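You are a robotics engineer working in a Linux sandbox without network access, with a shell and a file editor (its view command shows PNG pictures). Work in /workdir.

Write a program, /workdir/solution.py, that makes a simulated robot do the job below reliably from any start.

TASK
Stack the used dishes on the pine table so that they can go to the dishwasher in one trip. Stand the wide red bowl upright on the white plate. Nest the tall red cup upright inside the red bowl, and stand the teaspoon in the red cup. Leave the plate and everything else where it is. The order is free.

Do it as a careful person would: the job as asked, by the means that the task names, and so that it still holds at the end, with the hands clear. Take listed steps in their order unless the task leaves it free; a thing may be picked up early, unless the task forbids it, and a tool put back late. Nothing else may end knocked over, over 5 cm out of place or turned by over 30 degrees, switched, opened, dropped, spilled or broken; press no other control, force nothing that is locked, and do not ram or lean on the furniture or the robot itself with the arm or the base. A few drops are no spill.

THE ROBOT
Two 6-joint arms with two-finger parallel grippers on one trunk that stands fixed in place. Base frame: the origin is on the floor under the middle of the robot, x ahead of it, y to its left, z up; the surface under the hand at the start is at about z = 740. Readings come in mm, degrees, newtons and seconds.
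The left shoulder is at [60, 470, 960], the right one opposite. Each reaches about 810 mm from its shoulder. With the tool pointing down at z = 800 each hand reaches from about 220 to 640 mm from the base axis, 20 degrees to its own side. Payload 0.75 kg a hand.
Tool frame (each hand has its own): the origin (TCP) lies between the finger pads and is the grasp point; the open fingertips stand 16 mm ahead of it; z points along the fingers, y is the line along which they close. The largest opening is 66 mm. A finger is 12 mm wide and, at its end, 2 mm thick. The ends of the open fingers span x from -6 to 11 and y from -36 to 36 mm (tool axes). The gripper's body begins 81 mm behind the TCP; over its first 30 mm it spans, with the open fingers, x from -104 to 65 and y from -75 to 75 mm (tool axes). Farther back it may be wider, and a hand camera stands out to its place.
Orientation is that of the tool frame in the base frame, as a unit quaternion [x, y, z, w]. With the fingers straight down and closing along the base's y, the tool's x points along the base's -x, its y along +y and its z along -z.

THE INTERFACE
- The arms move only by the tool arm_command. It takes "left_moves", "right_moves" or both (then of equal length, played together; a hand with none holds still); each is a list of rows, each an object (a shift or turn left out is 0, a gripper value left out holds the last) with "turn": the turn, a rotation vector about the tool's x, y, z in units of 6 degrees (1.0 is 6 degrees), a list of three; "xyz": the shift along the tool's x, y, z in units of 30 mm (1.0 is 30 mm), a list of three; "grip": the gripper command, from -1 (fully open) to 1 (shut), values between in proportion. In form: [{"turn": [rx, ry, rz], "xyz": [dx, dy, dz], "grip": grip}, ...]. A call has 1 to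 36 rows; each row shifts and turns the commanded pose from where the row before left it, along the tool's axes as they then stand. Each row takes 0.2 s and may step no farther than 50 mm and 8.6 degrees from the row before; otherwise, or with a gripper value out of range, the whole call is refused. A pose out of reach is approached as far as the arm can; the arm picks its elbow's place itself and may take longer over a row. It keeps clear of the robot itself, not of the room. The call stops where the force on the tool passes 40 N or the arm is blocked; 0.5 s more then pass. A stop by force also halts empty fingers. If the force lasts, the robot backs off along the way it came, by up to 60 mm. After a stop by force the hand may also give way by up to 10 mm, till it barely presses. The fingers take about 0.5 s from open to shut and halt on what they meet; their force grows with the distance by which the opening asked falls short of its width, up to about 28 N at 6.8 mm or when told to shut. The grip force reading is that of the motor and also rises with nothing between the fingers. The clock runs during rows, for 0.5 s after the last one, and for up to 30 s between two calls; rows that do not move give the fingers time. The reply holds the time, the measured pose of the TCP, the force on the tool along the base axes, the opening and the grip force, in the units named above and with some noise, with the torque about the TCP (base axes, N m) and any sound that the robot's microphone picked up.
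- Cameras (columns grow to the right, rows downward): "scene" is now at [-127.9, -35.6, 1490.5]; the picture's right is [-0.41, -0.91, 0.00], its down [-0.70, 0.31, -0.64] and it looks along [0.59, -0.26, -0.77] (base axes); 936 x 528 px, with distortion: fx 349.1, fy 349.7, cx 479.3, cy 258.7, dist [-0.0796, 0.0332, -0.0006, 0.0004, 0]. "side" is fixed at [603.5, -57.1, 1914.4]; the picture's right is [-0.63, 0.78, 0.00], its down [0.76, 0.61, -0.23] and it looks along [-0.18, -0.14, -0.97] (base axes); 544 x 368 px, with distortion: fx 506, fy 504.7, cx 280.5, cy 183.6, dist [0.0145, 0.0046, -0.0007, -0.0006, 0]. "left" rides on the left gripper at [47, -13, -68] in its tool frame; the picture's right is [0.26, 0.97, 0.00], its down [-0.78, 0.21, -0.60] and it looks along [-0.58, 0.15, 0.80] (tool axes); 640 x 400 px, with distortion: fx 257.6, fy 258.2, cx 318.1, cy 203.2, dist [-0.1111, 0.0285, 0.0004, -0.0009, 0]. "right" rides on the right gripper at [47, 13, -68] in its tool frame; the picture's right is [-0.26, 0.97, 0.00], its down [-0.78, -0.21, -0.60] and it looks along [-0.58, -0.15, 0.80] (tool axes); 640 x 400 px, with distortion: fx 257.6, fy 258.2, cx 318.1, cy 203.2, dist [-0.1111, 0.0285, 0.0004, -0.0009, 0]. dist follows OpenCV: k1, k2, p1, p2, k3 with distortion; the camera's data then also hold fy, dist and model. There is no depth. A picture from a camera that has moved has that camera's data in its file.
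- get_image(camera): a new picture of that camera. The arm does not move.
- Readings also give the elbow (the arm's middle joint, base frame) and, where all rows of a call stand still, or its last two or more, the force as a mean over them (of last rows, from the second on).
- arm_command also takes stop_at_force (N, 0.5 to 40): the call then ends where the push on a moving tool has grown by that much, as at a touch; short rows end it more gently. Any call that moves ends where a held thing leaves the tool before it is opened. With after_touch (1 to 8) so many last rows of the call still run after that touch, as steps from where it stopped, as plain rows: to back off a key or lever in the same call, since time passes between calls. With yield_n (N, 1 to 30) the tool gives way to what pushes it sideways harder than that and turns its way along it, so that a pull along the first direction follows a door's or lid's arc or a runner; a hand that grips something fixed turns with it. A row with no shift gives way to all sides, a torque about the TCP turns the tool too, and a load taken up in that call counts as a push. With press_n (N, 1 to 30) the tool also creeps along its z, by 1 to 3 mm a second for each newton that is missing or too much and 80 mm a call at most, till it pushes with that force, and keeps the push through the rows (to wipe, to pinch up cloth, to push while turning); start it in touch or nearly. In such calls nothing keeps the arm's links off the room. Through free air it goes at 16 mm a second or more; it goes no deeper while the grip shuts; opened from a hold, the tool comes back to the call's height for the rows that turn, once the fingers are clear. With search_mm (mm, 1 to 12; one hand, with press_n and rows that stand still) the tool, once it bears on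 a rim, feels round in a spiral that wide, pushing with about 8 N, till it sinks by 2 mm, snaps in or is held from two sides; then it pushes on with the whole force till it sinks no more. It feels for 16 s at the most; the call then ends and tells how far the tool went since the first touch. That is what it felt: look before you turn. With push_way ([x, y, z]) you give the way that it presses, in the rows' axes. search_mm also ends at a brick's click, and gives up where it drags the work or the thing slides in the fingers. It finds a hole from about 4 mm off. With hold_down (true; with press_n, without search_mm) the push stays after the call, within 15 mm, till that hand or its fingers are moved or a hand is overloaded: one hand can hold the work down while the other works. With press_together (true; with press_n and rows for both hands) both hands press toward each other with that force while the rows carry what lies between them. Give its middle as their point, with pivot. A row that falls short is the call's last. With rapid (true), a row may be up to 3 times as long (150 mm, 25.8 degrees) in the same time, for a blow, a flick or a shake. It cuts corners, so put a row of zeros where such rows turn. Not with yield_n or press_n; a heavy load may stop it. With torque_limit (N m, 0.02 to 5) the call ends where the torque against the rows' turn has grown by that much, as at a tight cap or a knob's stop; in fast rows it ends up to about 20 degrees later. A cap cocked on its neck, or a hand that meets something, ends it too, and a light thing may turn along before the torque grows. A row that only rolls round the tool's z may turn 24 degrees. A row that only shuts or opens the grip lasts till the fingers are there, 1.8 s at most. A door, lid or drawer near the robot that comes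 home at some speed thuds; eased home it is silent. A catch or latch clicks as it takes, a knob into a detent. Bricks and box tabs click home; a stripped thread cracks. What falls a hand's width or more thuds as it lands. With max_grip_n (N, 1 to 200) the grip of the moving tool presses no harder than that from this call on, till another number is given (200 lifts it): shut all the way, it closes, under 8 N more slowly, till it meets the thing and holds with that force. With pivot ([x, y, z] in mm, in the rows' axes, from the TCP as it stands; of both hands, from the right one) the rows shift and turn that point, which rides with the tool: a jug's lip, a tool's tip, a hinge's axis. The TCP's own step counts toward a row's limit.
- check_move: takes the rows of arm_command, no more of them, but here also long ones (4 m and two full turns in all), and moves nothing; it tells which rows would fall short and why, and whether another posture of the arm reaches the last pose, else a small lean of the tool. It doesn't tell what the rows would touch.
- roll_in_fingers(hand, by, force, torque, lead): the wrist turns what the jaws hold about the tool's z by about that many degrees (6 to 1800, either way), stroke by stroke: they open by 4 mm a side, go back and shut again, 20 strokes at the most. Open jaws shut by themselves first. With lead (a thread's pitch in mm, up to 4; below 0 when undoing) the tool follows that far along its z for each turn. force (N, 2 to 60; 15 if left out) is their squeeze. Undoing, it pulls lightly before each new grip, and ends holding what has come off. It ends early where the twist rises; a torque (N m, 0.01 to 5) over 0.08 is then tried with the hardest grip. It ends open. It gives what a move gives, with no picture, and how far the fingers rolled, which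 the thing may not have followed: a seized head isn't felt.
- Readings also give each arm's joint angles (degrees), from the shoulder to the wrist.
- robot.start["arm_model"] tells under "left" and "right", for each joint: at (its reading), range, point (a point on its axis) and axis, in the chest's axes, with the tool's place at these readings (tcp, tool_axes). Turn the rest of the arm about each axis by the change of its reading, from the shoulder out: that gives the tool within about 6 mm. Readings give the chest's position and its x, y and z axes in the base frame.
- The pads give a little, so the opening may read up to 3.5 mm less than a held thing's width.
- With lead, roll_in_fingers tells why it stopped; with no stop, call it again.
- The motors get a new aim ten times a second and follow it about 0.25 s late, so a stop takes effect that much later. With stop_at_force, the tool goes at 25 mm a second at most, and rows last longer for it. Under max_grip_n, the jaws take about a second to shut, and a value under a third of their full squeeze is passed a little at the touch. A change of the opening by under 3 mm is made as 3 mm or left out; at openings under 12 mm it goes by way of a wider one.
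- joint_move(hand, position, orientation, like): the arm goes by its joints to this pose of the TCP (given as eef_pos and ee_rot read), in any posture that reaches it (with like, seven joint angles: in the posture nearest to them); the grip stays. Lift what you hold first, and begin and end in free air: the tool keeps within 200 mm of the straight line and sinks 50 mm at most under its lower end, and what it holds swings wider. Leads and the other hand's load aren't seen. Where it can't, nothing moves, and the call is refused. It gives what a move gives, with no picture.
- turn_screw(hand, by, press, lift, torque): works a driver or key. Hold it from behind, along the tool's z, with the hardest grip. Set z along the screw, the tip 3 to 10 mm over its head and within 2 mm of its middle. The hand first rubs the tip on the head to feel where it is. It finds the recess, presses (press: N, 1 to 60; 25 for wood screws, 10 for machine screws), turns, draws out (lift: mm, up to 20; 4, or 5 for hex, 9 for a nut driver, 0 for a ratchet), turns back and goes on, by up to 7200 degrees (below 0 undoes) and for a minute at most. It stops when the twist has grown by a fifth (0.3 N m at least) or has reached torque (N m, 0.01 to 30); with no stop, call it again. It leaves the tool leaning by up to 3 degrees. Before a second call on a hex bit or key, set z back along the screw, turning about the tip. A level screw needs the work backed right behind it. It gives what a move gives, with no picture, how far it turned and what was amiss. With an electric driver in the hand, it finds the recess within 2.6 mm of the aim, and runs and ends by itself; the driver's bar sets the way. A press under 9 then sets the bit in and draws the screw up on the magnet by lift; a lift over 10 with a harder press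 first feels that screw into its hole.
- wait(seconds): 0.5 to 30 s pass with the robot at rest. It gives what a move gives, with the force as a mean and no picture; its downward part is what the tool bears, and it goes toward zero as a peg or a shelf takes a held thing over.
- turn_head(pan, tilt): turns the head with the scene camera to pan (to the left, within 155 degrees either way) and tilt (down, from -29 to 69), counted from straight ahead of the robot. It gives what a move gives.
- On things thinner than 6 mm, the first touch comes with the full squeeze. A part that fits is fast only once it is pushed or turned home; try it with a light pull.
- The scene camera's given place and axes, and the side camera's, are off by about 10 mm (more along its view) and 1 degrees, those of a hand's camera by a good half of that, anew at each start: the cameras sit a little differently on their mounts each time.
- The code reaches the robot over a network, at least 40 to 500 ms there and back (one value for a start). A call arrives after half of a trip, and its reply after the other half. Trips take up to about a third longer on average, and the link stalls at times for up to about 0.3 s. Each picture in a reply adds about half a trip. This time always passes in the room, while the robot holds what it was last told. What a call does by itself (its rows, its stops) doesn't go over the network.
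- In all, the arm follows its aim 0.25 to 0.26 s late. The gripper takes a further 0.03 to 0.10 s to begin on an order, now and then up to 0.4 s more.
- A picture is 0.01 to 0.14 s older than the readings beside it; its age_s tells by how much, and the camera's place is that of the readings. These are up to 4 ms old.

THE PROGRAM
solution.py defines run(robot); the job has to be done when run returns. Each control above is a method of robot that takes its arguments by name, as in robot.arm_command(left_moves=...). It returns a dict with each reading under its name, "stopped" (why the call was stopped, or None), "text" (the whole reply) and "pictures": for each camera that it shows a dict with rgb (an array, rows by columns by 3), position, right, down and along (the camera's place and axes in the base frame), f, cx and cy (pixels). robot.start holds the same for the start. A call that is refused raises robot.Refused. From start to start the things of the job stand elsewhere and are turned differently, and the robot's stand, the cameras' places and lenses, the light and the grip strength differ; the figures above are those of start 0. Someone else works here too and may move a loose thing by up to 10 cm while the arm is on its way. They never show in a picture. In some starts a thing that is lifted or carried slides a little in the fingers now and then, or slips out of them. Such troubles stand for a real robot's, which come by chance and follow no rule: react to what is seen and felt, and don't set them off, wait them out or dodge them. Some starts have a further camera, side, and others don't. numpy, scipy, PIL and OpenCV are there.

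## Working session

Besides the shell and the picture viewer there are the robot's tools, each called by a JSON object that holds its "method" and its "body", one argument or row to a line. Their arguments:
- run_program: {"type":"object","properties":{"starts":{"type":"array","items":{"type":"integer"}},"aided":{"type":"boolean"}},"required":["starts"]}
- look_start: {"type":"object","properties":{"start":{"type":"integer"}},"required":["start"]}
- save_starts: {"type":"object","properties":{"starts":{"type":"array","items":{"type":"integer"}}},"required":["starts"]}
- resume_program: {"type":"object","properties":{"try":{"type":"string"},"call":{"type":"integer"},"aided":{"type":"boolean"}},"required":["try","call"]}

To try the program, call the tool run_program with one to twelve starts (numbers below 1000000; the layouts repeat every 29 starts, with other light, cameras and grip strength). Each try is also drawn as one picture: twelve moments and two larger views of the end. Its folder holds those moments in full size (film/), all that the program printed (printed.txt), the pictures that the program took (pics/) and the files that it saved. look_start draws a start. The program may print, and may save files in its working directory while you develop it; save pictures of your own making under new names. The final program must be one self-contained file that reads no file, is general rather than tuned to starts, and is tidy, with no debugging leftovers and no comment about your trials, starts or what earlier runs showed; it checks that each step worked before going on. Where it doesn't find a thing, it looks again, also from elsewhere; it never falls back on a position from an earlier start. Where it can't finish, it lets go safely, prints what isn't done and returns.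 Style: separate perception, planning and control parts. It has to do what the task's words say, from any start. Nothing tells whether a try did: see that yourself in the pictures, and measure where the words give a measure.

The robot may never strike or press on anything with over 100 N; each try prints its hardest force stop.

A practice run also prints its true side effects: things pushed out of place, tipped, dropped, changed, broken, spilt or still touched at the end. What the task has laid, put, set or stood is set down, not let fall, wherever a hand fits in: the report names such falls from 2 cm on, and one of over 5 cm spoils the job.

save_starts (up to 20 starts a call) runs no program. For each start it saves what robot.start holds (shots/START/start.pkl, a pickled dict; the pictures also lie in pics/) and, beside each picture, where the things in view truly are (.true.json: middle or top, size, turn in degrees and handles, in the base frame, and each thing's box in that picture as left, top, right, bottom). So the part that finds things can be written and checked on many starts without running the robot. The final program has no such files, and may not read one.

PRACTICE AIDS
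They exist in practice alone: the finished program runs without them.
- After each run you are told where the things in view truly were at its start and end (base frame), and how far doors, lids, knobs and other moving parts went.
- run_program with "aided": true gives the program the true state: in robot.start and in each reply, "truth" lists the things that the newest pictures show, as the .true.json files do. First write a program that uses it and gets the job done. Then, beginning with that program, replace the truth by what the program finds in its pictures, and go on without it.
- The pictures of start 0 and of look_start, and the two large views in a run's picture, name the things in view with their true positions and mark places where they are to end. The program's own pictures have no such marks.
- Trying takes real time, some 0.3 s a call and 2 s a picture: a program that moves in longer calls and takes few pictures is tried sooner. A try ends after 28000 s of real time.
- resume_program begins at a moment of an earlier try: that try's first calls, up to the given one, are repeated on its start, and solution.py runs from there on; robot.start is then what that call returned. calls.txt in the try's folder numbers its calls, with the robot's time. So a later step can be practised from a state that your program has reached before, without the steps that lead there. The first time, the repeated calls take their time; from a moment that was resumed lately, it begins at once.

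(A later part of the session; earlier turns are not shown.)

```bash
cd /workdir; grep -v "   fit" runs/028_start13/out.txt | sed -n '95,260p' | cut -c1-210
```

```text
[ 152.4] survey
[ 152.4] other_views
[ 152.4] locate_spoon
[ 152.4] other_views
[ 152.4]    spoon ['s51', 'l52', 'r53'] 0.84 [584.8 211.1 747. ] yaw -53 z 742 err[-3.2 -6.9  0. ] T(-54.0, 0, [740.0, 754.0])
[ 152.4] move_spoon
[ 152.4] take_spoon
[ 159.3]       l pace36 at [589.  204.6 812.9] off [-1.1  0.6 10.2] 0.7deg F [-19.6, 9.3, 3.3] w 65.9
[ 159.3]    spoon ['l54'] 0.61 [585.8 211.6 747. ] yaw -54 z 742 err[-2.2 -6.4  0. ] T(-54.0, 0, [740.0, 754.0])
[ 159.3]    spoon ['l54'] 0.42 [580.5 220.1 747. ] yaw 132 z 742 err[-7.5  2.1  0. ] T(-54.0, 0, [740.0, 754.0])
[ 160.9]    left grip 40 -> 40.0 0.1 [591.  203.8 812.8] F [-20.7, 9.7, 2.1]
[ 162.4]       l pace10 at [592.6 201.4 784.5] off [ 1.7 -3.  12.7] 1.2deg F [0.2, 0.4, 4.8] w 40.0
[ 163.6]       l pace10 at [590.  203.7 771.4] off [-0.9 -0.6 -0.3] 0.3deg F [-21.6, 9.4, 4.5] w 40.0
[ 163.6]    spoon ['l55'] 0.63 [587.3 210.1 747. ] yaw -55 z 742 err[-0.7 -7.9  0. ] T(-54.0, 0, [740.0, 754.0])
[ 165.1]    left grip 26.0 -> 25.9 0.0 [589.7 203.9 770.4] F [-7.7, 4.6, 4.9]
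[ 166.0]       l pace10 at [590.1 203.7 764. ] off [-2.2  0.9 -1.8] 0.4deg F [-19.4, 9.2, 5.4] w 25.9
[ 167.0]       l pace10 at [593.2 202.3 765.7] off [ 0.8 -0.5 -0.1] 0.1deg F [-17.2, 8.4, 3.2] w 25.9
[ 169.3]    touch [593.3 202.4 759.8] [-19.9, 9.4, 10.1] tips 742.0
[ 170.4]       l pace4 at [593.3 202.4 759.8] off [ 0.9 -0.4 -2.1] 0.2deg F [-4.2, 2.7, 4.8] w 25.6
[ 171.6]    left grip 0 -> 0.0 26.0 [593.8 202.2 760.4] F [-11.1, 6.0, 3.9]
[ 172.5]    left grip 0 -> 0.0 25.6 [593.5 202.4 759.3] F [-10.9, 5.6, 3.3]
[ 173.6]    left grip 25.6 -> 25.9 0.1 [592.2 200.6 759.3] F [2.0, 0.5, 4.7]
[ 173.6] TROUBLE the left hand has no good grip
[ 173.6] PRINT Trying again: the left hand has no good grip
[ 173.6] withdraw
[ 177.8]       l pace36 at [ 321.   425.2 1089.1] off [ 2.6  1.6 -3.1] 0.9deg F [10.9, 0.1, 4.8] w 25.9
[ 179.9]    left grip 66.0 -> 65.9 0.0 [ 316.9  424.6 1088.8] F [-1.6, 1.1, -6.3]
[ 179.9] survey
[ 179.9] other_views
[ 179.9] locate_spoon
[ 179.9] other_views
[ 179.9]    spoon ['s56', 'l57', 'r58'] 0.64 [577.  206.9 747. ] yaw -67 z 742 err[-3.  -8.1  0. ] T(-68.0, 13, [737.0, 758.0])
[ 179.9] move_spoon
[ 179.9] take_spoon
[ 186.7]       l pace36 at [577.7 203.5 804.8] off [-2.7  4.8  2. ] 0.7deg F [-19.6, 9.0, 2.6] w 65.9
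[ 186.7]    spoon ['l59'] 0.62 [578.  207.6 747. ] yaw -67 z 742 err[-2.  -7.4  0. ] T(-68.0, 13, [737.0, 758.0])
[ 186.7]    spoon ['l59'] 0.42 [574.  219.9 747. ] yaw 121 z 742 err[-6.   4.9  0. ] T(-68.0, 13, [737.0, 758.0])
[ 188.3]    left grip 40 -> 40.0 0.1 [579.5 201.7 804.1] F [-19.1, 8.5, 3.2]
[ 189.8]       l pace10 at [581.7 201.3 774.6] off [0.2 1.8 2.8] 0.3deg F [-4.8, 1.7, 4.7] w 40.0
[ 190.7]       l pace10 at [580.9 201.7 772.1] off [-0.6  2.2  0.3] 0.4deg F [-7.7, 3.6, 4.9] w 40.0
[ 190.7]    spoon ['l60'] 0.59 [577.5 209.1 747. ] yaw -67 z 742 err[-2.5 -5.9  0. ] T(-68.0, 13, [737.0, 758.0])
[ 192.2]    left grip 26.0 -> 25.9 0.1 [581.9 200.  771.2] F [-7.8, 3.4, 4.0]
[ 193.2]       l pace10 at [581.4 200.4 767.2] off [ 0.4 -0.6  1.5] 0.1deg F [2.7, -2.5, 4.6] w 25.9
[ 195.5]    touch [581.9 199.8 759.8] [3.2, -1.5, 11.2] tips 742.0
[ 196.6]       l pace4 at [581.9 200.9 759.3] off [ 0.9 -0.1 -1.1] 0.3deg F [5.4, -2.7, 8.0] w 25.3
[ 197.8]    left grip 0 -> 1.3 27.8 [583.1 202.1 759.3] F [-4.1, 2.4, 5.3]
[ 199.5]       l pace10 at [574.4 205.3 773. ] off [ -8.8   3.2 -31.3] 2.9deg F [1.6, -0.5, -8.6] w 1.3
[ 199.5] hand_over
[ 199.5] carry_spoon
[ 212.8]       l pace20 at [ 316.8 -154.3  852.3] off [1.8 1.1 1. ] 0.3deg F [2.0, -3.4, 4.3] w 0.0
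[ 213.7]    left grip 0 -> 0.0 25.3 [ 317.  -154.6  852.6] F [2.6, -1.3, 3.5]
[ 213.7]    held ['s61', 'l62', 'r63'] 0.73 [ 324.9 -160.8  853.8] yaw 138 z 799 err[-4.1 -5.8 -3.2] T(135.0, 68, [793.0, 921.0]) change [-0.   7.  -3.5] hold [74.  -0.7 11.4]
[ 216.2]    right grip 40.0 -> 40.0 0.1 [ 308.8 -439.7 1084.7] F [0.7, -0.7, -1.6]
[ 218.8]       r pace36 at [ 398.4 -235.9  911.3] off [-2.3 -2.9 -0.1] 1.2deg F [-16.7, -3.0, 3.7] w 40.0
[ 219.8]    left grip 0 -> 0.0 25.3 [ 316.2 -153.8  848.9] F [-1.9, 5.4, 4.2]
[ 219.8]    held ['s64', 'l65', 'r66'] 0.58 [ 326.7 -160.2  848.3] yaw 144 z 811 err[-1.3 -6.2 -5.7] T(134.0, 68, [790.0, 918.0]) change [  0.   -9.  -16.5] hold [76.  -0.7 12.9]
[ 219.8]    held ['s67', 'l68', 'r69'] 0.58 [ 326.2 -161.6  852.1] yaw 136 z 795 err[-1.8 -7.6 -1.9] T(134.0, 68, [790.0, 918.0]) change [ 0.   9.5 -2. ] hold [77.  -1.5 12.4]
[ 219.8]    held ['s67', 'l68', 'r69'] 0.50 [ 323.4 -165.5  858.7] yaw 157 z 809 err[ -4.6 -11.5   4.7] T(134.0, 68, [790.0, 918.0]) change [-0.   9.   1.5] hold [82.   1.5 11.4]
[ 224.8]       r pace10 at [ 383.1 -242.3  904.5] off [ -2.4   0.8 -11.4] 1.8deg F [17.1, 1.5, -8.0] w 40.0
[ 225.7]       r pace10 at [ 385.4 -243.3  912.3] off [ 0.  -0.3 -3.6] 0.3deg F [15.0, 2.5, -7.9] w 40.0
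[ 228.1]       r pace10 at [ 354.6 -185.   896.1] off [ 1.1 -3.1  0.9] 0.6deg F [13.4, 2.8, -5.1] w 40.0
[ 229.0]       r pace10 at [ 352.3 -182.3  896.3] off [-1.2 -0.4  1.1] 0.2deg F [-6.9, -2.3, -2.1] w 40.0
[ 230.1]    right grip 0 -> 1.6 27.6 [ 352.3 -182.3  896.3] F [-3.7, -2.8, 0.3]
[ 231.3]    left grip 40.0 -> 40.0 0.0 [ 315.9 -153.2  847.1] F [0.5, 1.7, 2.3]
[ 232.4]       l pace10 at [ 313.5 -140.9  829.3] off [ -2.7   3.1 -25.5] 2.2deg F [9.7, -18.8, -8.4] w 40.0
[ 233.7]       l pace10 at [ 314.6 -142.3  846.7] off [-1.7  1.7 -8.1] 0.6deg F [8.9, -19.0, -8.9] w 40.0
[ 234.7]       l pace10 at [ 315.7 -142.3  851.1] off [-0.5  1.7 -3.7] 0.5deg F [7.1, -10.6, -8.9] w 40.0
[ 236.0]       l pace20 at [320.1 -98.3 894.6] off [ 2.  -0.3  1.3] 0.4deg F [9.4, -16.7, -6.5] w 40.0
[ 236.0]    held ['s70', 'l71', 'r72'] 0.93 [ 327.8 -159.8  853.2] yaw 135 z 796 err[-1.2 -6.8  0.2] T(131.0, 69, [788.0, 917.0]) change [0. 0. 0.] hold [20.4  0.4  4.8]
[ 236.0] watch
[ 246.3]       l pace36 at [ 507.4  204.1 1015.7] off [ -1.2  -0.6 -23.1] 2.5deg F [4.8, -3.3, -6.8] w 40.0
[ 247.3] stand_spoon
[ 247.3] carry_spoon
[ 254.5]       r pace20 at [ 473.7    5.3 1041.5] off [  2.8   0.6 -25.3] 2.7deg F [21.9, 23.4, 7.2] w 0.0
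[ 255.4]    right grip 0 -> 0.0 24.2 [ 473.5    5.1 1040.8] F [22.2, 23.3, 7.5]
[ 255.4]    held ['s73', 'l74', 'r75'] 0.93 [468.9   8.6 982.9] yaw 143 z 913 err[ 1.9 -4.4 -1.1] T(55.0, 89, [913.0, 1054.0]) change [ 0.2 -7.  -2.5] hold [17.4  0.4  4.8]
[ 255.4] spoon_landing
[ 255.4]    held ['s76', 'l77'] 0.57 [469.    7.7 982.7] yaw 156 z 913 err[ 2.  -5.3 -1.3] T(55.0, 89, [913.0, 1055.0]) change [ 0.2 -6.  -2. ] hold [17.4  0.4  4.8]
[ 260.0]       r pace10 at [ 471.     3.7 1061.6] off [-2.3  0.1 -7.6] 1.0deg F [-16.5, -19.1, -12.4] w 0.0
[ 260.9]       r pace10 at [ 472.5    3.6 1065.8] off [-0.8  0.1 -3.5] 0.6deg F [-15.9, -16.7, -10.4] w 0.0
[ 261.9]       r pace10 at [ 474.4    4.3 1068.3] off [ 1.1  0.7 -0.9] 0.2deg F [7.9, 9.2, 6.2] w 0.0
[ 262.8]    right grip 0 -> 0.0 24.0 [ 474.4    4.3 1068.3] F [8.0, 8.6, 6.2]
[ 262.8]    held ['s79', 'l80', 'r81'] 0.77 [ 474.6    4.  1013. ] yaw -36 z 943 err[ 0.6 -4.   3. ] T(18.0, 94, [938.0, 1081.0]) change [ 0.2 -6.5 -2. ] hold [20.3  0.4  5.3]
[ 262.8] spoon_landing
[ 262.8]    held ['s82', 'l83'] 0.53 [ 474.7    3.9 1011. ] yaw -36 z 941 err[ 0.7 -4.1  2. ] T(18.0, 94, [938.0, 1081.0]) change [ 0.2 -6.5 -2. ] hold [18.3  0.4  5.3]
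[ 266.6]       r pace10 at [ 474.5    4.3 1067.8] off [ 1.7  0.8 -0.8] 0.3deg F [-5.5, -6.1, -3.4] w 0.0
[ 267.6]    right grip 0 -> 0.0 23.9 [ 474.     4.7 1067.8] F [-3.0, -3.1, -1.9]
[ 267.6]    held ['s85', 'l86', 'r87'] 0.77 [ 474.6    4.3 1007.5] yaw -27 z 937 err[ 1.6 -3.7 -1.5] T(18.0, 94, [938.0, 1080.0]) change [ 0.2 -6.  -2.5] hold [15.4  0.2  4.8]
[ 272.4]       r pace10 at [480.4  11.3 944.9] off [ 1.9  2.2 13.3] 1.1deg F [4.0, 4.4, 5.8] w 0.0
[ 273.6]       r pace10 at [479.3   8.8 932.2] off [ 0.9 -0.4  0.5] 0.4deg F [3.8, 3.7, 7.1] w 0.0
[ 275.5]       r pace4 at [478.9   9.4 913. ] off [0.5 0.2 1.4] 0.5deg F [3.0, 4.2, 5.5] w 0.0
[ 276.4]    right grip 0 -> 0.0 24.1 [478.6   9.1 912.3] F [3.9, 3.5, 5.2]
[ 276.4]    held ['s88', 'l89', 'r90'] 0.21 [483.2   2.9 857.4] yaw -52 z 788 err[ 5.2 -9.1  5.4] T(18.0, 94, [781.0, 924.0]) change [0. 0. 0.] hold [20.2  0.4  6.8]
[ 276.4] TROUBLE the right hand has lost its load
[ 276.4] PRINT Trying again: the right hand has lost its load
[ 276.4] withdraw
[ 276.4] put_aside
[ 280.3]       l pace36 at [ 320.6  420.4 1089.6] off [ 2.3 -3.2 -2.5] 0.8deg F [12.9, -0.6, 4.7] w 40.0
[ 280.3] lay_spoon
[ 280.3] carry_spoon
[ 293.9]       r pace20 at [ 354.6 -270.1  829.9] off [1.6 1.5 3.5] 0.8deg F [4.1, 2.2, 4.8] w 0.0
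[ 295.9]       r pace10 at [ 352.6 -270.8  793.6] off [-0.4  0.9  0.2] 0.3deg F [-2.9, -2.8, 3.8] w 0.0
[ 298.3]    touch [ 352.8 -269.7  785.6] [0.1, -0.6, 4.8] tips 771.8
[ 299.4]       r pace4 at [ 352.4 -270.1  786. ] off [-0.6  1.5 -1.4] 0.3deg F [-1.7, -2.9, 0.4] w 0.0
[ 300.6]    right grip 26.0 -> 25.9 0.0 [ 352.4 -270.1  786. ] F [0.0, -1.1, -0.1]
[ 301.7]       r pace10 at [ 349.  -272.   788.5] off [-3.3 -1.9 -9.5] 1.3deg F [7.8, 5.3, -7.6] w 25.9
[ 302.7]       r pace10 at [ 350.7 -270.3  795.3] off [-1.6 -0.2 -2.7] 0.4deg F [13.0, 10.2, -7.9] w 25.9
[ 304.2]       r pace10 at [ 348.6 -272.1  830. ] off [-3.7 -2.1 -6. ] 1.1deg F [-2.0, -2.6, -9.3] w 25.9
[ 307.1]       r pace36 at [ 314.2 -439.8 1083.8] off [ 1.7 -0.5 -1.6] 0.8deg F [12.1, 0.7, 5.0] w 25.9
[ 309.2]    right grip 66.0 -> 65.9 0.0 [ 313.6 -440.1 1083. ] F [13.0, -1.6, 7.3]
[ 310.3]    left grip 66.0 -> 65.9 0.1 [ 317.4  422.  1089.2] F [2.5, -1.8, -2.5]
[ 310.3] survey
[ 310.3] other_views
[ 310.3] locate_spoon
[ 310.3] spoon_stands
[ 315.9]       l pace36 at [441.3  24.7 986.7] off [-2.4  5.  -1.8] 0.9deg F [-12.6, 18.0, -4.2] w 65.9
[ 321.1]       l pace36 at [ 320.2  424.3 1088.4] off [ 2.   0.8 -3.5] 0.8deg F [11.5, 0.3, 3.9] w 65.9
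[ 321.1]    within ['l95'] 0.0 off axis 9
[ 325.5]       r pace36 at [442.1 -18.9 985.3] off [-1.6 -5.7 -3.2] 0.8deg F [-16.9, -22.6, -5.8] w 65.9
[ 330.6]       r pace36 at [ 316.  -437.3 1083.4] off [ 3.3  2.  -2.1] 0.8deg F [13.3, 1.0, 5.6] w 65.9
[ 330.6]    within ['r97'] 0.0 off axis 10
[ 330.6] other_views
[ 330.6]    spoon ['s91', 'l92', 'r93'] 1.27 [ 336.5 -316.1  747. ] yaw -114 z 742 err[-4.5 -7.1  0. ] T(-116.0, 13, [737.0, 758.0])
[ 330.6] move_spoon
[ 330.6] take_spoon
[ 335.2]       r pace36 at [ 339.7 -317.9  807.3] off [ 3.8 -0.3  6.3] 0.7deg F [3.3, 1.7, 5.2] w 65.9
[ 335.2]    spoon ['r98'] 0.60 [ 336.5 -313.6  747. ] yaw -115 z 742 err[-4.5 -4.6  0. ] T(-116.0, 13, [737.0, 758.0])
[ 335.2]    spoon ['r98'] 0.31 [ 335.5 -319.1  747. ] yaw 75 z 742 err[ -5.5 -10.1   0. ] T(-116.0, 13, [737.0, 758.0])
[ 336.7]    right grip 40 -> 40.0 0.0 [ 337.8 -317.8  804.8] F [5.7, 1.0, 4.9]
[ 338.3]       r pace10 at [ 337.9 -315.8  774.7] off [ 2.  -0.8  4.7] 0.7deg F [2.7, 0.9, 6.8] w 40.0
[ 339.2]       r pace10 at [ 335.4 -315.1  769.6] off [-0.5 -0.  -0.4] 0.4deg F [0.5, -0.3, 6.8] w 40.0
[ 339.2]    spoon ['r99'] 0.59 [ 336.5 -312.1  747. ] yaw -115 z 742 err[-4.5 -3.1  0. ] T(-116.0, 13, [737.0, 758.0])
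[ 340.5]    right grip 26.0 -> 25.9 0.1 [ 335.5 -315.8  769.1] F [2.0, -0.8, 6.3]
[ 341.5]       r pace10 at [ 334.6 -314.   763.1] off [-1.3 -0.5 -0.9] 0.4deg F [-0.5, -2.3, 6.1] w 25.9
[ 343.8]    touch [ 334.6 -314.1  756. ] [-4.7, -3.1, 15.9] tips 739.9
[ 345.0]       r pace4 at [ 334.6 -314.1  756. ] off [-1.3 -0.6 -2.9] 0.3deg F [3.3, 1.8, 2.0] w 26.2
[ 346.1]    right grip 0 -> 4.5 28.1 [ 332.  -314.6  756.2] F [-2.0, -0.8, 3.7]
[ 347.9]       r pace10 at [ 325.7 -318.   789.2] off [ -6.3  -3.4 -12. ] 1.8deg F [3.5, 1.2, -9.9] w 4.5
[ 347.9] hand_over
[ 347.9] carry_spoon
[ 351.8]       r pace20 at [ 327.8 -174.9  910.6] off [-2.2 -1.6 -8.5] 1.5deg F [13.0, 8.5, -3.5] w 4.5
[ 353.0]    left grip 40.0 -> 40.0 0.1 [ 316.8  424.2 1088.7] F [4.1, 1.5, -0.2]
[ 358.1]       l pace36 at [278.2 -89.6 984.8] off [0.9 1.7 4.8] 0.7deg F [-0.1, -1.5, 4.9] w 40.0
[ 358.1]    held ['s100', 'l101', 'r102'] 0.92 [ 327.7 -166.9  905.7] yaw -92 z 855 err[-4.3 -4.9  0.7] T(-94.0, 50, [846.0, 964.0]) change [ 0.  -0.5 -0.5] hold [76.  -0.5 13.3]
[ 360.5]       l pace10 at [276.4 -89.3 978.6] off [-1.5  0.9 -0.2] 0.2deg F [-1.2, -4.6, 5.3] w 40.0
[ 362.9]       l pace10 at [ 320.1 -127.5  937.7] off [-2.9  3.  -2.1] 0.5deg F [-5.4, 18.2, 3.3] w 40.0
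[ 363.8]       l pace10 at [ 322.7 -130.3  940.2] off [-0.4  0.3  0.4] 0.4deg F [-6.5, 18.0, 2.1] w 40.0
[ 364.9]    left grip 0 -> 1.9 27.7 [ 323.6 -130.5  941.2] F [-5.6, 18.7, 2.4]
[ 366.1]    right grip 40.0 -> 39.7 0.0 [ 327.5 -174.5  912.7] F [4.1, 4.0, -4.4]
[ 367.0]       r pace10 at [ 327.1 -182.1  915. ] off [-0.6  0.4 -6.7] 0.7deg F [12.1, 8.3, -5.5] w 39.7
[ 368.5]       r pace20 at [ 325.5 -221.7  957.2] off [-2.8  0.9 -9. ] 1.3deg F [2.6, 3.2, -8.6] w 39.7
[ 368.5]    held ['s103', 'l104', 'r105'] 0.78 [ 329.2 -167.7  906. ] yaw -93 z 855 err[-2.8 -4.7 -0. ] T(-93.0, 50, [848.0, 964.0]) change [ 0.   1.  -0.5] hold [20.  -1.   1.2]
[ 368.5] watch
[ 372.9]       r pace36 at [ 461.1 -199.4 1044.3] off [-6.7 -1.8 -1.2] 1.0deg F [-15.5, -3.9, -3.3] w 39.7
[ 373.8] stand_spoon
[ 373.8] carry_spoon
[ 378.6]       l pace20 at [ 467.5    3.3 1038.8] off [  0.3  -3.6 -23.9] 2.5deg F [16.2, -23.4, 4.5] w 1.6
[ 378.6] spoon_landing
[ 378.6]    held ['s106', 'r108'] 0.32 [471.4   3.1 983.7] yaw 82 z 914 err[-4.6 -5.9 -3.3] T(81.0, 96, [916.0, 1057.0]) change [ 0.1  3.  -1. ] hold [16.  -1.   1.2]
[ 381.5]       l pace10 at [ 468.     3.8 1044.1] off [  0.2  -1.3 -22.5] 2.5deg F [-1.9, 3.3, -8.7] w 1.6
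[ 382.6]       l pace10 at [ 468.3    4.3 1055.8] off [  0.5  -0.7 -10.8] 1.2deg F [4.6, -8.3, -3.9] w 1.6
[ 383.6]       l pace10 at [ 468.8    5.2 1066.1] off [ 1.   0.1 -0.5] 0.4deg F [9.0, -12.3, 0.1] w 1.6
[ 383.6] spoon_landing
[ 383.6]    held ['s109', 'r111'] 0.41 [ 474.2    0.9 1015.1] yaw 61 z 945 err[-3.8 -5.1  0.1] T(41.0, 92, [945.0, 1085.0]) change [ 0.1  1.5 -0.5] hold [19.8 -1.   3.2]
[ 386.1]       l pace10 at [ 468.1    5.6 1068.1] off [0.3 0.6 5.6] 0.9deg F [-3.1, 5.3, -8.6] w 1.6
[ 387.0]       l pace10 at [ 468.1    6.1 1069.5] off [0.2 1.1 7. ] 0.9deg F [-1.7, 2.8, -5.5] w 1.6
```

```bash
cd /workdir; grep -c "grip 0 -> 0.0" runs/028*/out.txt; grep -n "TROUBLE" runs/028*/out.txt | cut -c1-150 | grep -v start71 ; sed -n '60,135p' runs/028_start100/out.txt | cut -c1-260
```

```text
runs/028_start100/out.txt:0
runs/028_start102/out.txt:0
runs/028_start104/out.txt:0
runs/028_start105/out.txt:0
runs/028_start107/out.txt:0
runs/028_start109/out.txt:0
runs/028_start13/out.txt:8
runs/028_start26/out.txt:0
runs/028_start61/out.txt:0
runs/028_start7/out.txt:0
runs/028_start71/out.txt:0
runs/028_start74/out.txt:0
runs/028_start100/out.txt:93:[ 119.9] TROUBLE the right arm has no free way
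runs/028_start104/out.txt:121:[ 155.0] TROUBLE the spoon does not lie as it seemed to
runs/028_start105/out.txt:121:[ 133.7] TROUBLE the spoon has moved
runs/028_start109/out.txt:123:[ 151.0] TROUBLE the spoon does not lie as it seemed to
runs/028_start13/out.txt:141:[ 173.6] TROUBLE the left hand has no good grip
runs/028_start13/out.txt:215:[ 276.4] TROUBLE the right hand has lost its load
[  77.8]    right grip 44.0 -> 44.2 0.1 [425.6 -19.9 814. ] F [2.4, 5.9, 5.2]
[  78.9]       r pace10 at [424.  -21.3 813. ] off [ -1.6  -1.3 -13. ] 0.7deg F [4.5, 6.5, -0.1] w 44.2
[  80.1]       r pace10 at [422.2 -23.6 811.7] off [ -3.4  -3.6 -14.3] 1.6deg F [1.3, 3.2, -6.8] w 44.2
[  81.3]       r pace10 at [423.2 -22.5 817.5] off [-2.4 -2.5 -8.6] 1.2deg F [-0.6, -0.7, -8.3] w 44.2
[  82.3]       r pace10 at [424.4 -20.4 824.2] off [-1.2 -0.5 -1.9] 0.4deg F [1.4, 1.5, -7.8] w 44.2
[  84.4]       r pace10 at [401.  -35.6 881.9] off [5.6 1.7 4.9] 1.3deg F [12.8, 17.4, -4.6] w 44.2
[  84.4] withdraw
[  88.3]       r pace36 at [ 322.4 -437.8 1078.9] off [ 5.5 -1.9 -7.8] 0.4deg F [12.8, -0.7, 6.0] w 44.2
[  90.5]    right grip 66.0 -> 66.1 0.0 [ 316.7 -436.3 1079.8] F [3.2, -2.4, -5.5]
[  93.2]       l pace36 at [ 321.9  428.1 1092.5] off [2.4 1.4 0.6] 1.5deg F [11.2, 1.3, 5.7] w 66.1
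[  93.2] survey
[  93.2] other_views
[  93.2]    fit ['s29', 'l30', 'r31'] L  | plate [472.2   4.2 740. ] t0.1 149/155 err[-0.8 -1.8 -0. ] T0 | bowl [474.6   7.6 746.7] t0.2 382/402 err[-0.6 -2.4  0.2] T0 | cup [ 353.1 -188.   739.9] t0.0 421/425 err[-0.8 -2.  -0.1] T0
[  93.2] move_dish cup
[  93.2] watch
[  97.1]       l pace36 at [412.9 203.3 996.4] off [-2.   2.5 11.4] 1.3deg F [-2.0, 1.6, 4.0] w 66.1
[  97.1] take_dish cup
[ 102.9]       r pace36 at [ 318.2 -192.8  952.8] off [ 1.3 -1.2  4.9] 1.0deg F [3.0, -0.3, 7.5] w 66.1
[ 102.9]    fit ['s32', 'r33'] L  | plate [471.9   3.8 740.1] t0.0 85/87 err[-1.1 -2.2  0.1] T0 | bowl [476.4   7.3 744.3] t0.1 139/149 err[ 1.4 -2.7 -2.2] T0 | cup [ 353.1 -188.1  740. ] t0.0 239/240 err[-0.9 -2.1 -0. ] T0
[ 105.2]    right grip 36.0 -> 36.1 0.0 [ 316.9 -192.9  949.7] F [-0.2, -0.9, 2.0]
[ 106.1]       r pace10 at [ 316.7 -193.4  949.4] off [-0.1 -1.6  1.5] 0.5deg F [-5.0, -3.8, -1.3] w 36.1
[ 108.5]       r pace10 at [ 318.7 -189.9  881.4] off [-0.4  1.6  5.5] 0.6deg F [2.6, 1.5, 7.9] w 36.1
[ 109.4]       r pace10 at [ 318.8 -191.8  876.5] off [-0.3 -0.2  0.6] 0.3deg F [-0.8, -0.9, 4.9] w 36.1
[ 109.4]    fit ['s34', 'r35'] L  | plate [471.6   4.  740. ] t0.0 67/69 err[-1.4 -2.   0. ] T0 | bowl [476.7   7.5 743.6] t0.1 138/148 err[ 1.6 -2.5 -2.9] T0 | cup [ 352.6 -187.8  740. ] t0.0 192/194 err[-1.5 -1.8  0. ] T0
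[ 111.5]    right grip 0 -> 5.9 32.8 [ 319.  -192.   875.5] F [4.0, 2.3, 5.9]
[ 112.9]       r pace10 at [ 314.3 -197.1  879.2] off [ -4.7  -5.1 -16.3] 2.3deg F [-1.3, -0.8, -11.7] w 5.6
[ 114.1]       r pace10 at [ 318.3 -193.2  892.9] off [-0.7 -1.2 -2.6] 0.6deg F [-1.4, 0.7, -11.2] w 5.6
[ 114.1] seat_dish cup
[ 114.1]    fit ['s36', 'l37', 'r38'] L  | plate [471.2   3.9 740.1] t0.0 119/121 err[-1.8 -2.1  0.1] T0 | bowl [474.2   7.3 745.8] t0.1 264/278 err[-0.9 -2.6 -0.7] T0 | cup [ 357.  -187.6  760.1] t4.8 292/294 err[-2.4 -1.5 -0.1] T5
[ 114.1] carry_dish
[ 119.9]       r pace20 at [ 446.1   13.4 1009.5] off [ 0.8  0.4 14.6] 1.4deg F [-3.7, -3.3, 2.0] w 3.6
[ 119.9]    fit ['s39', 'l40', 'r41'] L  | plate [471.9   1.  740.1] t0.0 115/117 err[-1.1 -5.   0.1] T0 | bowl [475.    4.2 745.6] t0.4 219/240 err[-0.2 -5.6 -0.9] T0 | cup [472.5  34.3 866.4] t10.7 248/255 err[-1.7 -4.   0.2] T11
[ 119.9] carry_dish
[ 119.9] TROUBLE the right arm has no free way
[ 119.9] PRINT Trying again: the right arm has no free way
[ 119.9] withdraw
[ 119.9] put_aside
[ 123.6]       l pace36 at [ 321.   425.  1088.2] off [ 0.2  0.3 -4.1] 1.5deg F [2.5, -0.7, -7.1] w 66.1
[ 123.6] stand_dish
[ 123.6]    fit ['s42', 'l43', 'r44'] L  | plate [471.7   1.4 740.1] t0.0 142/145 err[-1.3 -4.6  0.1] T0 | bowl [474.3   4.7 746.7] t0.3 224/239 err[-0.9 -5.2  0.2] T0 | cup [472.6  35.3 865.6] t10.7 248/253 err[-1.9 -4.   0.3] T11
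[ 123.6] carry_dish
[ 129.2]       r pace20 at [ 501.1 -153.8  921.1] off [1.1 1.9 8.4] 0.9deg F [9.1, 5.5, 4.4] w 3.6
[ 130.2]       r pace10 at [ 501.7 -153.6  921.2] off [1.7 2.2 8.6] 1.0deg F [7.5, 5.0, 3.8] w 3.6
[ 131.2]       r pace10 at [ 500.9 -154.2  918.6] off [0.9 1.5 6. ] 0.9deg F [5.2, 4.6, 6.1] w 3.6
[ 132.1]       r pace10 at [ 500.7 -155.4  915. ] off [0.6 0.3 2.3] 0.3deg F [-0.8, -0.4, 4.4] w 3.6
[ 132.1]    fit ['s45', 'l46', 'r47'] L  | plate [471.8   1.5 740. ] t0.1 164/166 err[-1.2 -4.5 -0. ] T0 | bowl [474.4   4.6 746. ] t0.2 295/312 err[-0.6 -5.6 -0.5] T0 | cup [ 533.3 -159.1  773.5] t0.6 280/284 err[-2.3 -4.6  0.5] T1
[ 135.2]       r pace10 at [ 499.7 -156.5  895.4] off [ 1.3 -1.3  3.6] 0.5deg F [4.6, 1.5, 6.2] w 3.6
[ 136.2]       r pace10 at [ 499.  -156.6  892.6] off [ 0.6 -1.5  0.9] 0.6deg F [2.4, -0.1, 5.8] w 3.6
[ 136.2] set_dish_down
[ 138.6]    touch [ 499.1 -156.   881.7] [3.9, 1.5, 8.3] tips 866.1
[ 138.6]    fit ['s48', 'l49', 'r50'] L  | plate [471.9   1.7 740. ] t0.1 171/172 err[-1.1 -4.3 -0. ] T0 | bowl [474.5   4.7 746. ] t0.3 278/305 err[-0.6 -5.5 -0.5] T0 | cup [ 531.6 -160.5  740.8] t0.5 262/269 err[-1.9 -4.8  0.7] T0
[ 138.6] release_dish
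[ 141.1]    right grip 36.0 -> 35.6 0.1 [ 498.6 -156.3  878.4] F [-4.9, -3.3, 1.6]
[ 142.2]       r pace10 at [ 495.1 -158.   877.9] off [ -3.5  -1.7 -12.5] 1.2deg F [-5.2, -3.6, -4.1] w 35.6
[ 143.3]       r pace10 at [ 495.8 -158.   880.2] off [ -2.8  -1.6 -10.3] 1.3deg F [-3.4, -1.2, -6.7] w 35.6
[ 144.2]       r pace10 at [ 496.6 -157.8  882.5] off [-2.  -1.5 -7.9] 1.0deg F [-0.8, -1.4, -8.2] w 35.6
[ 145.2]       r pace10 at [ 499.  -155.6  889.3] off [ 0.4  0.7 -1.1] 0.2deg F [-2.0, 0.1, -8.4] w 35.6
[ 147.3]       r pace10 at [ 497.6 -156.   949.7] off [ 1.6  0.1 -0.7] 0.4deg F [-1.7, -1.8, -9.5] w 35.6
[ 153.5]       r pace36 at [ 319.7 -437.8 1083.9] off [ 3.6  0.2 -2.7] 0.6deg F [12.3, 0.7, 5.6] w 35.6
[ 155.5]    right grip 66.0 -> 65.5 0.0 [ 318.  -438.1 1083.8] F [13.3, -1.2, 7.2]
[ 155.5] survey
[ 155.5] other_views
[ 155.5]    fit ['s51', 'l52', 'r53'] L  | plate [471.7   1.4 740. ] t0.0 170/173 err[-1.3 -4.6 -0. ] T0 | bowl [474.3   4.7 746.6] t0.2 374/392 err[-0.8 -5.2  0.1] T0 | cup [ 531.8 -160.4  740. ] t0.0 384/387 err[-2.2 -5.4  0. ] T0
[ 155.5] move_dish cup
[ 155.5] watch
[ 159.4]       l pace36 at [413.9 200.5 997.9] off [-0.7  2.7 13. ] 1.8deg F [1.2, 0.8, 6.2] w 66.1
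[ 159.4] take_dish cup
[ 165.4]       r pace36 at [ 491.6 -159.3  945.7] off [-4.2 -4.6 -2.3] 0.9deg F [-16.0, -9.4, -1.2] w 65.5
[ 165.4]    fit ['s54', 'r55'] L  | plate [471.6   1.4 740. ] t0.0 103/106 err[-1.4 -4.6 -0. ] T0 | bowl [474.5   4.9 745.4] t0.3 197/217 err[-0.4 -5.3 -1.1] T0 | cup [ 531.7 -160.5  740. ] t0.1 236/239 err[-2.3 -5.5  0. ] T0
[ 167.5]    right grip 36.0 -> 35.6 0.0 [ 492.6 -158.1  946.1] F [-13.6, -8.2, -1.8]
[ 168.4]       r pace10 at [ 492.6 -158.1  946.1] off [-2.9 -3.5 -1.9] 0.7deg F [-12.9, -8.3, -2.2] w 35.6
[ 169.3]       r pace10 at [ 493.9 -155.6  947.9] off [-1.6 -0.9 -0.1] 0.2deg F [-16.5, -10.1, -2.1] w 35.6
[ 171.7]       r pace10 at [ 500.  -150.3  881.7] off [2.  4.7 5.7] 0.8deg F [4.3, 3.5, 5.7] w 35.6
[ 172.6]       r pace10 at [ 498.9 -153.4  877.1] off [0.9 1.6 1.1] 0.4deg F [4.6, 3.8, 5.9] w 35.6
[ 172.6]    fit ['s56', 'r57'] L  | plate [471.8   1.4 740. ] t0.0 99/101 err[-1.2 -4.6  0. ] T0 | bowl [476.    4.9 744.7] t0.4 160/195 err[ 0.7 -5.3 -1.8] T0 | cup [ 531.9 -160.6  739.9] t0.1 182/186 err[-2.1 -5.6 -0.1] T0
[ 174.6]    right grip 0 -> 5.9 33.0 [ 498.8 -154.6  875.3] F [2.4, 0.1, 7.3]
```

```bash
cd /workdir; for d in runs/028_start{7,61,74,100,102,104,105,107,109,26,13}; do echo $d; grep -B6 "grip 16.0" $d/out.txt | grep -v fit | tail -4| cut -c1-200; grep -A3 "grip 16.0" $d/out.txt | tail -3 | cut -c1-160; done
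```

```text
runs/028_start7
[ 197.5]       r pace10 at [ 328.  -142.5  925. ] off [ 0.4 -0.1  2.2] 0.7deg F [-1.1, -0.5, 3.3] w 1.6
[ 199.4]       r pace4 at [ 328.5 -142.9  906.2] off [ 0.8 -0.5  3.4] 0.5deg F [2.5, 3.6, 5.5] w 1.6
[ 200.3]       r pace10 at [ 328.2 -143.1  902. ] off [ 0.5 -0.7 -0.7] 0.1deg F [-0.5, -2.0, 2.8] w 1.6
[ 201.4]    right grip 16.0 -> 15.6 0.1 [ 328.3 -142.9  901.3] F [1.9, 2.9, 4.2]
[ 202.5]       r pace10 at [ 326.7 -146.8  901.6] off [ -1.5  -3.9 -11.7] 1.3deg F [-4.0, -5.8, -5.4] w 15.6
[ 203.6]       r pace10 at [ 326.7 -143.9  906. ] off [-1.5 -1.  -7.3] 1.2deg F [-1.5, -1.8, -8.9] w 15.6
[ 204.4]       r pace10 at [ 327.6 -142.5  911.3] off [-0.7  0.4 -2. ] 0.5deg F [2.2, 5.6, -4.6] w 15.6
runs/028_start61
[ 197.4]       r pace10 at [292.4  11.4 924.4] off [1.4 0.  0.6] 0.2deg F [-5.5, -15.6, -2.0] w 1.3
[ 199.3]       r pace4 at [293.3  14.6 909.8] off [2.3 3.3 6.1] 0.7deg F [1.2, 3.3, 6.6] w 1.3
[ 200.2]       r pace10 at [291.6  11.7 903.9] off [0.6 0.3 0.1] 0.1deg F [2.0, 4.7, 6.1] w 1.3
[ 201.3]    right grip 16.0 -> 16.3 0.0 [291.2  11.3 903.2] F [-0.6, -0.8, 3.7]
[ 202.3]       r pace10 at [289.5   8.4 903.8] off [ -1.7  -2.9 -11.4] 1.3deg F [-5.6, -12.2, -3.7] w 16.3
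[ 203.2]       r pace10 at [290.    9.3 905.9] off [-1.2 -1.9 -9.3] 1.1deg F [-2.8, -6.8, -6.5] w 16.3
[ 204.1]       r pace10 at [291.1  10.6 907.8] off [-0.1 -0.7 -7.5] 0.8deg F [2.8, 6.3, -5.5] w 16.3
runs/028_start74
[ 229.0]       r pace10 at [401.4  27.7 929.2] off [-1.5  1.9  3.4] 0.4deg F [3.4, 4.0, 6.9] w 2.0
[ 229.9]       r pace10 at [402.   26.3 925.9] off [-0.8  0.5  0.1] 0.3deg F [2.4, 4.6, 6.0] w 2.0
[ 231.7]       r pace4 at [402.4  26.2 906. ] off [-0.4  0.4  0.2] 0.3deg F [2.5, 5.1, 6.1] w 2.0
[ 233.7]    right grip 16.0 -> 16.0 0.0 [402.3  26.1 905.5] F [1.8, 2.1, 1.6]
[ 234.9]       r pace10 at [401.   23.  903.8] off [ -1.3  -3.1 -13.7] 1.2deg F [-7.4, -12.4, -3.3] w 16.0
[ 236.1]       r pace10 at [401.8  24.2 907.7] off [-0.5 -1.9 -9.8] 1.2deg F [-2.3, -1.8, -3.6] w 16.0
[ 237.1]       r pace10 at [401.9  24.8 909.4] off [-0.4 -1.3 -8.1] 1.0deg F [-2.2, -4.6, -8.0] w 16.0
runs/028_start100
[ 295.4]       r pace10 at [479.8  13.1 939.9] off [-0.1  0.3  5.8] 0.6deg F [2.7, 4.6, 6.5] w 1.4
[ 296.4]       r pace10 at [481.   11.6 935.8] off [ 1.1 -1.2  1.7] 0.5deg F [3.8, 3.9, 5.5] w 1.4
[ 298.3]       r pace4 at [480.9  11.8 914.6] off [ 1.  -1.1  0.4] 0.4deg F [2.7, 1.8, 5.4] w 1.4
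[ 299.5]    right grip 16.0 -> 16.5 0.0 [480.9  11.8 914.6] F [0.3, -0.3, 5.0]
[ 300.7]       r pace10 at [479.1   9.1 911.9] off [ -1.8  -2.6 -14.7] 1.2deg F [-5.4, -5.6, -3.3] w 16.5
[ 301.8]       r pace10 at [479.4   9.9 914.6] off [ -1.5  -1.9 -12. ] 1.3deg F [-7.2, -6.7, -6.1] w 16.5
[ 302.7]       r pace10 at [479.9  10.2 915.8] off [ -1.   -1.6 -10.8] 1.2deg F [2.9, 3.0, -7.9] w 16.5
runs/028_start102
[ 190.7]       r pace10 at [ 335.2 -305.5  924.1] off [0.6 2.1 1. ] 0.4deg F [1.0, 1.1, 5.9] w 1.6
[ 192.6]       r pace4 at [ 336.3 -306.5  904.2] off [1.7 1.1 1.1] 0.4deg F [1.9, 0.5, 6.0] w 1.6
[ 193.4]       r pace10 at [ 335.1 -306.8  902.6] off [ 0.5  0.8 -0.5] 0.1deg F [-0.2, 1.6, 5.0] w 1.6
[ 194.4]    right grip 16.0 -> 16.6 0.1 [ 334.6 -307.1  902.1] F [0.0, 0.4, 3.8]
[ 195.5]       r pace10 at [ 331.1 -308.9  904.8] off [-3.5 -1.8 -9.3] 1.6deg F [-4.9, -1.1, -6.1] w 16.6
[ 196.3]       r pace10 at [ 332.7 -308.2  908.3] off [-1.9 -1.2 -5.8] 1.2deg F [1.9, 1.4, -7.6] w 16.6
[ 198.0]       r pace10 at [ 333.5 -307.6  954.8] off [-1.1 -0.6 -7.4] 1.3deg F [0.9, 0.3, -9.1] w 16.6
runs/028_start104
[ 235.9]       r pace10 at [ 331.4 -191.7  924.9] off [ 0.3 -0.6  2.3] 0.5deg F [1.5, 0.6, 5.6] w 1.6
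[ 237.6]       r pace4 at [ 331.8 -190.9  904.8] off [0.8 0.3 2.1] 0.4deg F [1.9, 1.2, 5.7] w 1.6
[ 238.6]       r pace10 at [ 331.2 -191.5  902. ] off [ 0.1 -0.4 -0.6] 0.2deg F [2.6, 1.1, 5.0] w 1.6
[ 240.2]    right grip 16.0 -> 15.5 0.1 [ 330.8 -191.9  901.6] F [3.9, 3.9, 0.7]
[ 241.3]       r pace10 at [ 328.3 -194.   903.8] off [-2.5 -2.1 -9.8] 1.2deg F [-2.8, -3.3, -3.7] w 15.5
[ 242.3]       r pace10 at [ 329.8 -192.5  908. ] off [-1.  -0.6 -5.6] 1.2deg F [-2.0, -2.1, -6.4] w 15.5
[ 244.1]       r pace10 at [ 329.3 -191.9  952. ] off [-1.5  0.  -9.6] 1.9deg F [0.7, 0.1, -8.4] w 15.5
runs/028_start105
[ 197.2]       r pace10 at [ 321.  -298.2  924.6] off [-0.4  1.7  1.4] 0.6deg F [0.2, 2.2, 5.7] w 1.4
[ 199.0]       r pace4 at [ 321.2 -299.5  905.3] off [-0.2  0.4  2.2] 0.3deg F [1.1, 2.6, 6.1] w 1.4
[ 199.8]       r pace10 at [ 321.1 -299.6  902.7] off [-0.3  0.4 -0.5] 0.1deg F [-0.1, 1.0, 4.5] w 1.4
[ 201.6]    right grip 16.0 -> 16.4 0.1 [ 320.6 -299.5  902.7] F [-3.3, -0.4, -2.3]
[ 202.6]       r pace10 at [ 317.8 -301.5  904.9] off [-2.9 -2.  -9.8] 1.4deg F [-4.4, -2.8, -7.0] w 16.4
[ 203.4]       r pace10 at [ 319.  -300.7  908.8] off [-1.6 -1.2 -5.9] 1.0deg F [-0.7, -0.6, -8.8] w 16.4
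[ 204.9]       r pace10 at [ 319.6 -300.6  956.5] off [-1.  -1.1 -6.1] 0.9deg F [-0.9, 0.0, -10.0] w 16.4
runs/028_start107
[ 193.0]       r pace10 at [383.7  54.2 935.7] off [1.1 2.4 8.2] 0.7deg F [1.3, 4.0, 5.7] w 1.1
[ 193.9]       r pace10 at [382.6  51.6 925.1] off [ 0.1 -0.2 -2.4] 0.2deg F [-2.4, -1.9, 2.3] w 1.1
[ 195.7]       r pace4 at [382.8  50.9 907.6] off [ 0.2 -1.   0.1] 0.3deg F [2.1, 3.7, 5.9] w 1.1
[ 196.7]    right grip 16.0 -> 16.1 0.0 [383.   51.  906.8] F [-1.6, -2.8, 3.8]
[ 197.6]       r pace10 at [381.5  48.2 904.9] off [ -1.5  -2.8 -13.9] 1.1deg F [-5.3, -8.7, -3.0] w 16.1
[ 198.6]       r pace10 at [382.3  50.2 910.2] off [-0.7 -0.8 -8.5] 1.1deg F [-4.2, -8.6, -6.5] w 16.1
[ 199.3]       r pace10 at [384.5  50.  912.8] off [ 1.5 -1.  -5.9] 0.7deg F [2.8, 7.2, -3.7] w 16.1
runs/028_start109
[ 221.3]       r pace10 at [340.6 -60.7 933.7] off [4.1 2.3 7. ] 0.6deg F [3.4, 3.8, 6.6] w 1.5
[ 222.1]       r pace10 at [336.5 -62.8 925.2] off [-0.   0.3 -1.6] 0.2deg F [4.0, 6.8, 5.4] w 1.5
[ 223.8]       r pace4 at [335.2 -63.2 907. ] off [-1.4 -0.1  0.3] 0.4deg F [2.9, 3.9, 5.5] w 1.5
[ 224.9]    right grip 16.0 -> 16.4 0.1 [335.5 -63.6 905.9] F [2.6, 3.1, 5.7]
[ 225.9]       r pace10 at [333.4 -66.9 906. ] off [ -2.1  -3.3 -11.9] 1.2deg F [-4.9, -8.8, -5.7] w 16.4
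[ 227.0]       r pace10 at [333.6 -65.4 907.9] off [ -1.9  -1.8 -10. ] 1.1deg F [-1.9, -5.6, -8.0] w 16.4
[ 227.9]       r pace10 at [334.7 -62.6 913.2] off [-0.8  1.  -4.7] 0.6deg F [-1.6, -3.5, -8.6] w 16.4
runs/028_start26
[ 273.3]       r pace10 at [435.9  -9.5 931.3] off [0.5 1.9 1.1] 0.2deg F [1.2, 2.4, 6.3] w 1.9
[ 274.9]       r pace4 at [434.9 -10.4 912.3] off [-0.5  1.   2.1] 0.1deg F [1.6, 2.2, 5.6] w 1.9
[ 275.7]       r pace10 at [435.2 -10.1 909.6] off [-0.2  1.3 -0.6] 0.1deg F [1.6, 1.3, 5.8] w 1.9
[ 276.9]    right grip 16.0 -> 15.8 0.0 [434.4  -9.7 909.7] F [0.7, 0.8, 1.9]
[ 277.9]       r pace10 at [433.6 -11.8 909.2] off [ -0.8  -2.1 -12.5] 0.9deg F [-8.9, -8.3, -3.3] w 15.8
[ 278.9]       r pace10 at [434.2 -10.9 913.4] off [-0.2 -1.2 -8.3] 1.0deg F [2.6, 2.5, -2.6] w 15.8
[ 279.7]       r pace10 at [435.2 -10.5 915. ] off [ 0.8 -0.8 -6.7] 0.7deg F [-3.8, -2.5, -5.3] w 15.8
runs/028_start13
[ 397.3]       l pace4 at [475.3   3.3 908.8] off [ 0.5  2.3 -0.6] 0.5deg F [0.8, -1.9, 5.0] w 1.6
[ 398.2]       l pace10 at [474.1   2.9 906.1] off [-0.7  1.9 -3.4] 0.6deg F [-9.6, 11.5, 2.9] w 1.6
[ 399.1]       l pace10 at [474.4   1.5 907.2] off [-0.4  0.6 -2.2] 0.3deg F [-8.5, 10.1, 1.9] w 1.6
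[ 400.3]    left grip 16.0 -> 15.7 0.2 [475.2   1.9 907.6] F [-2.8, 2.8, 3.9]
[ 401.4]       l pace10 at [473.9   2.2 907.2] off [ -1.3   0.3 -12.4] 0.6deg F [-6.7, 8.1, -3.3] w 15.7
[ 402.6]       l pace10 at [473.8   2.8 909.8] off [-1.3  0.9 -9.8] 1.3deg F [-0.8, -0.6, -4.5] w 15.7
[ 403.6]       l pace10 at [475.6   2.4 911.2] off [ 0.4  0.5 -8.4] 0.7deg F [6.2, -8.1, -4.5] w 15.7
```

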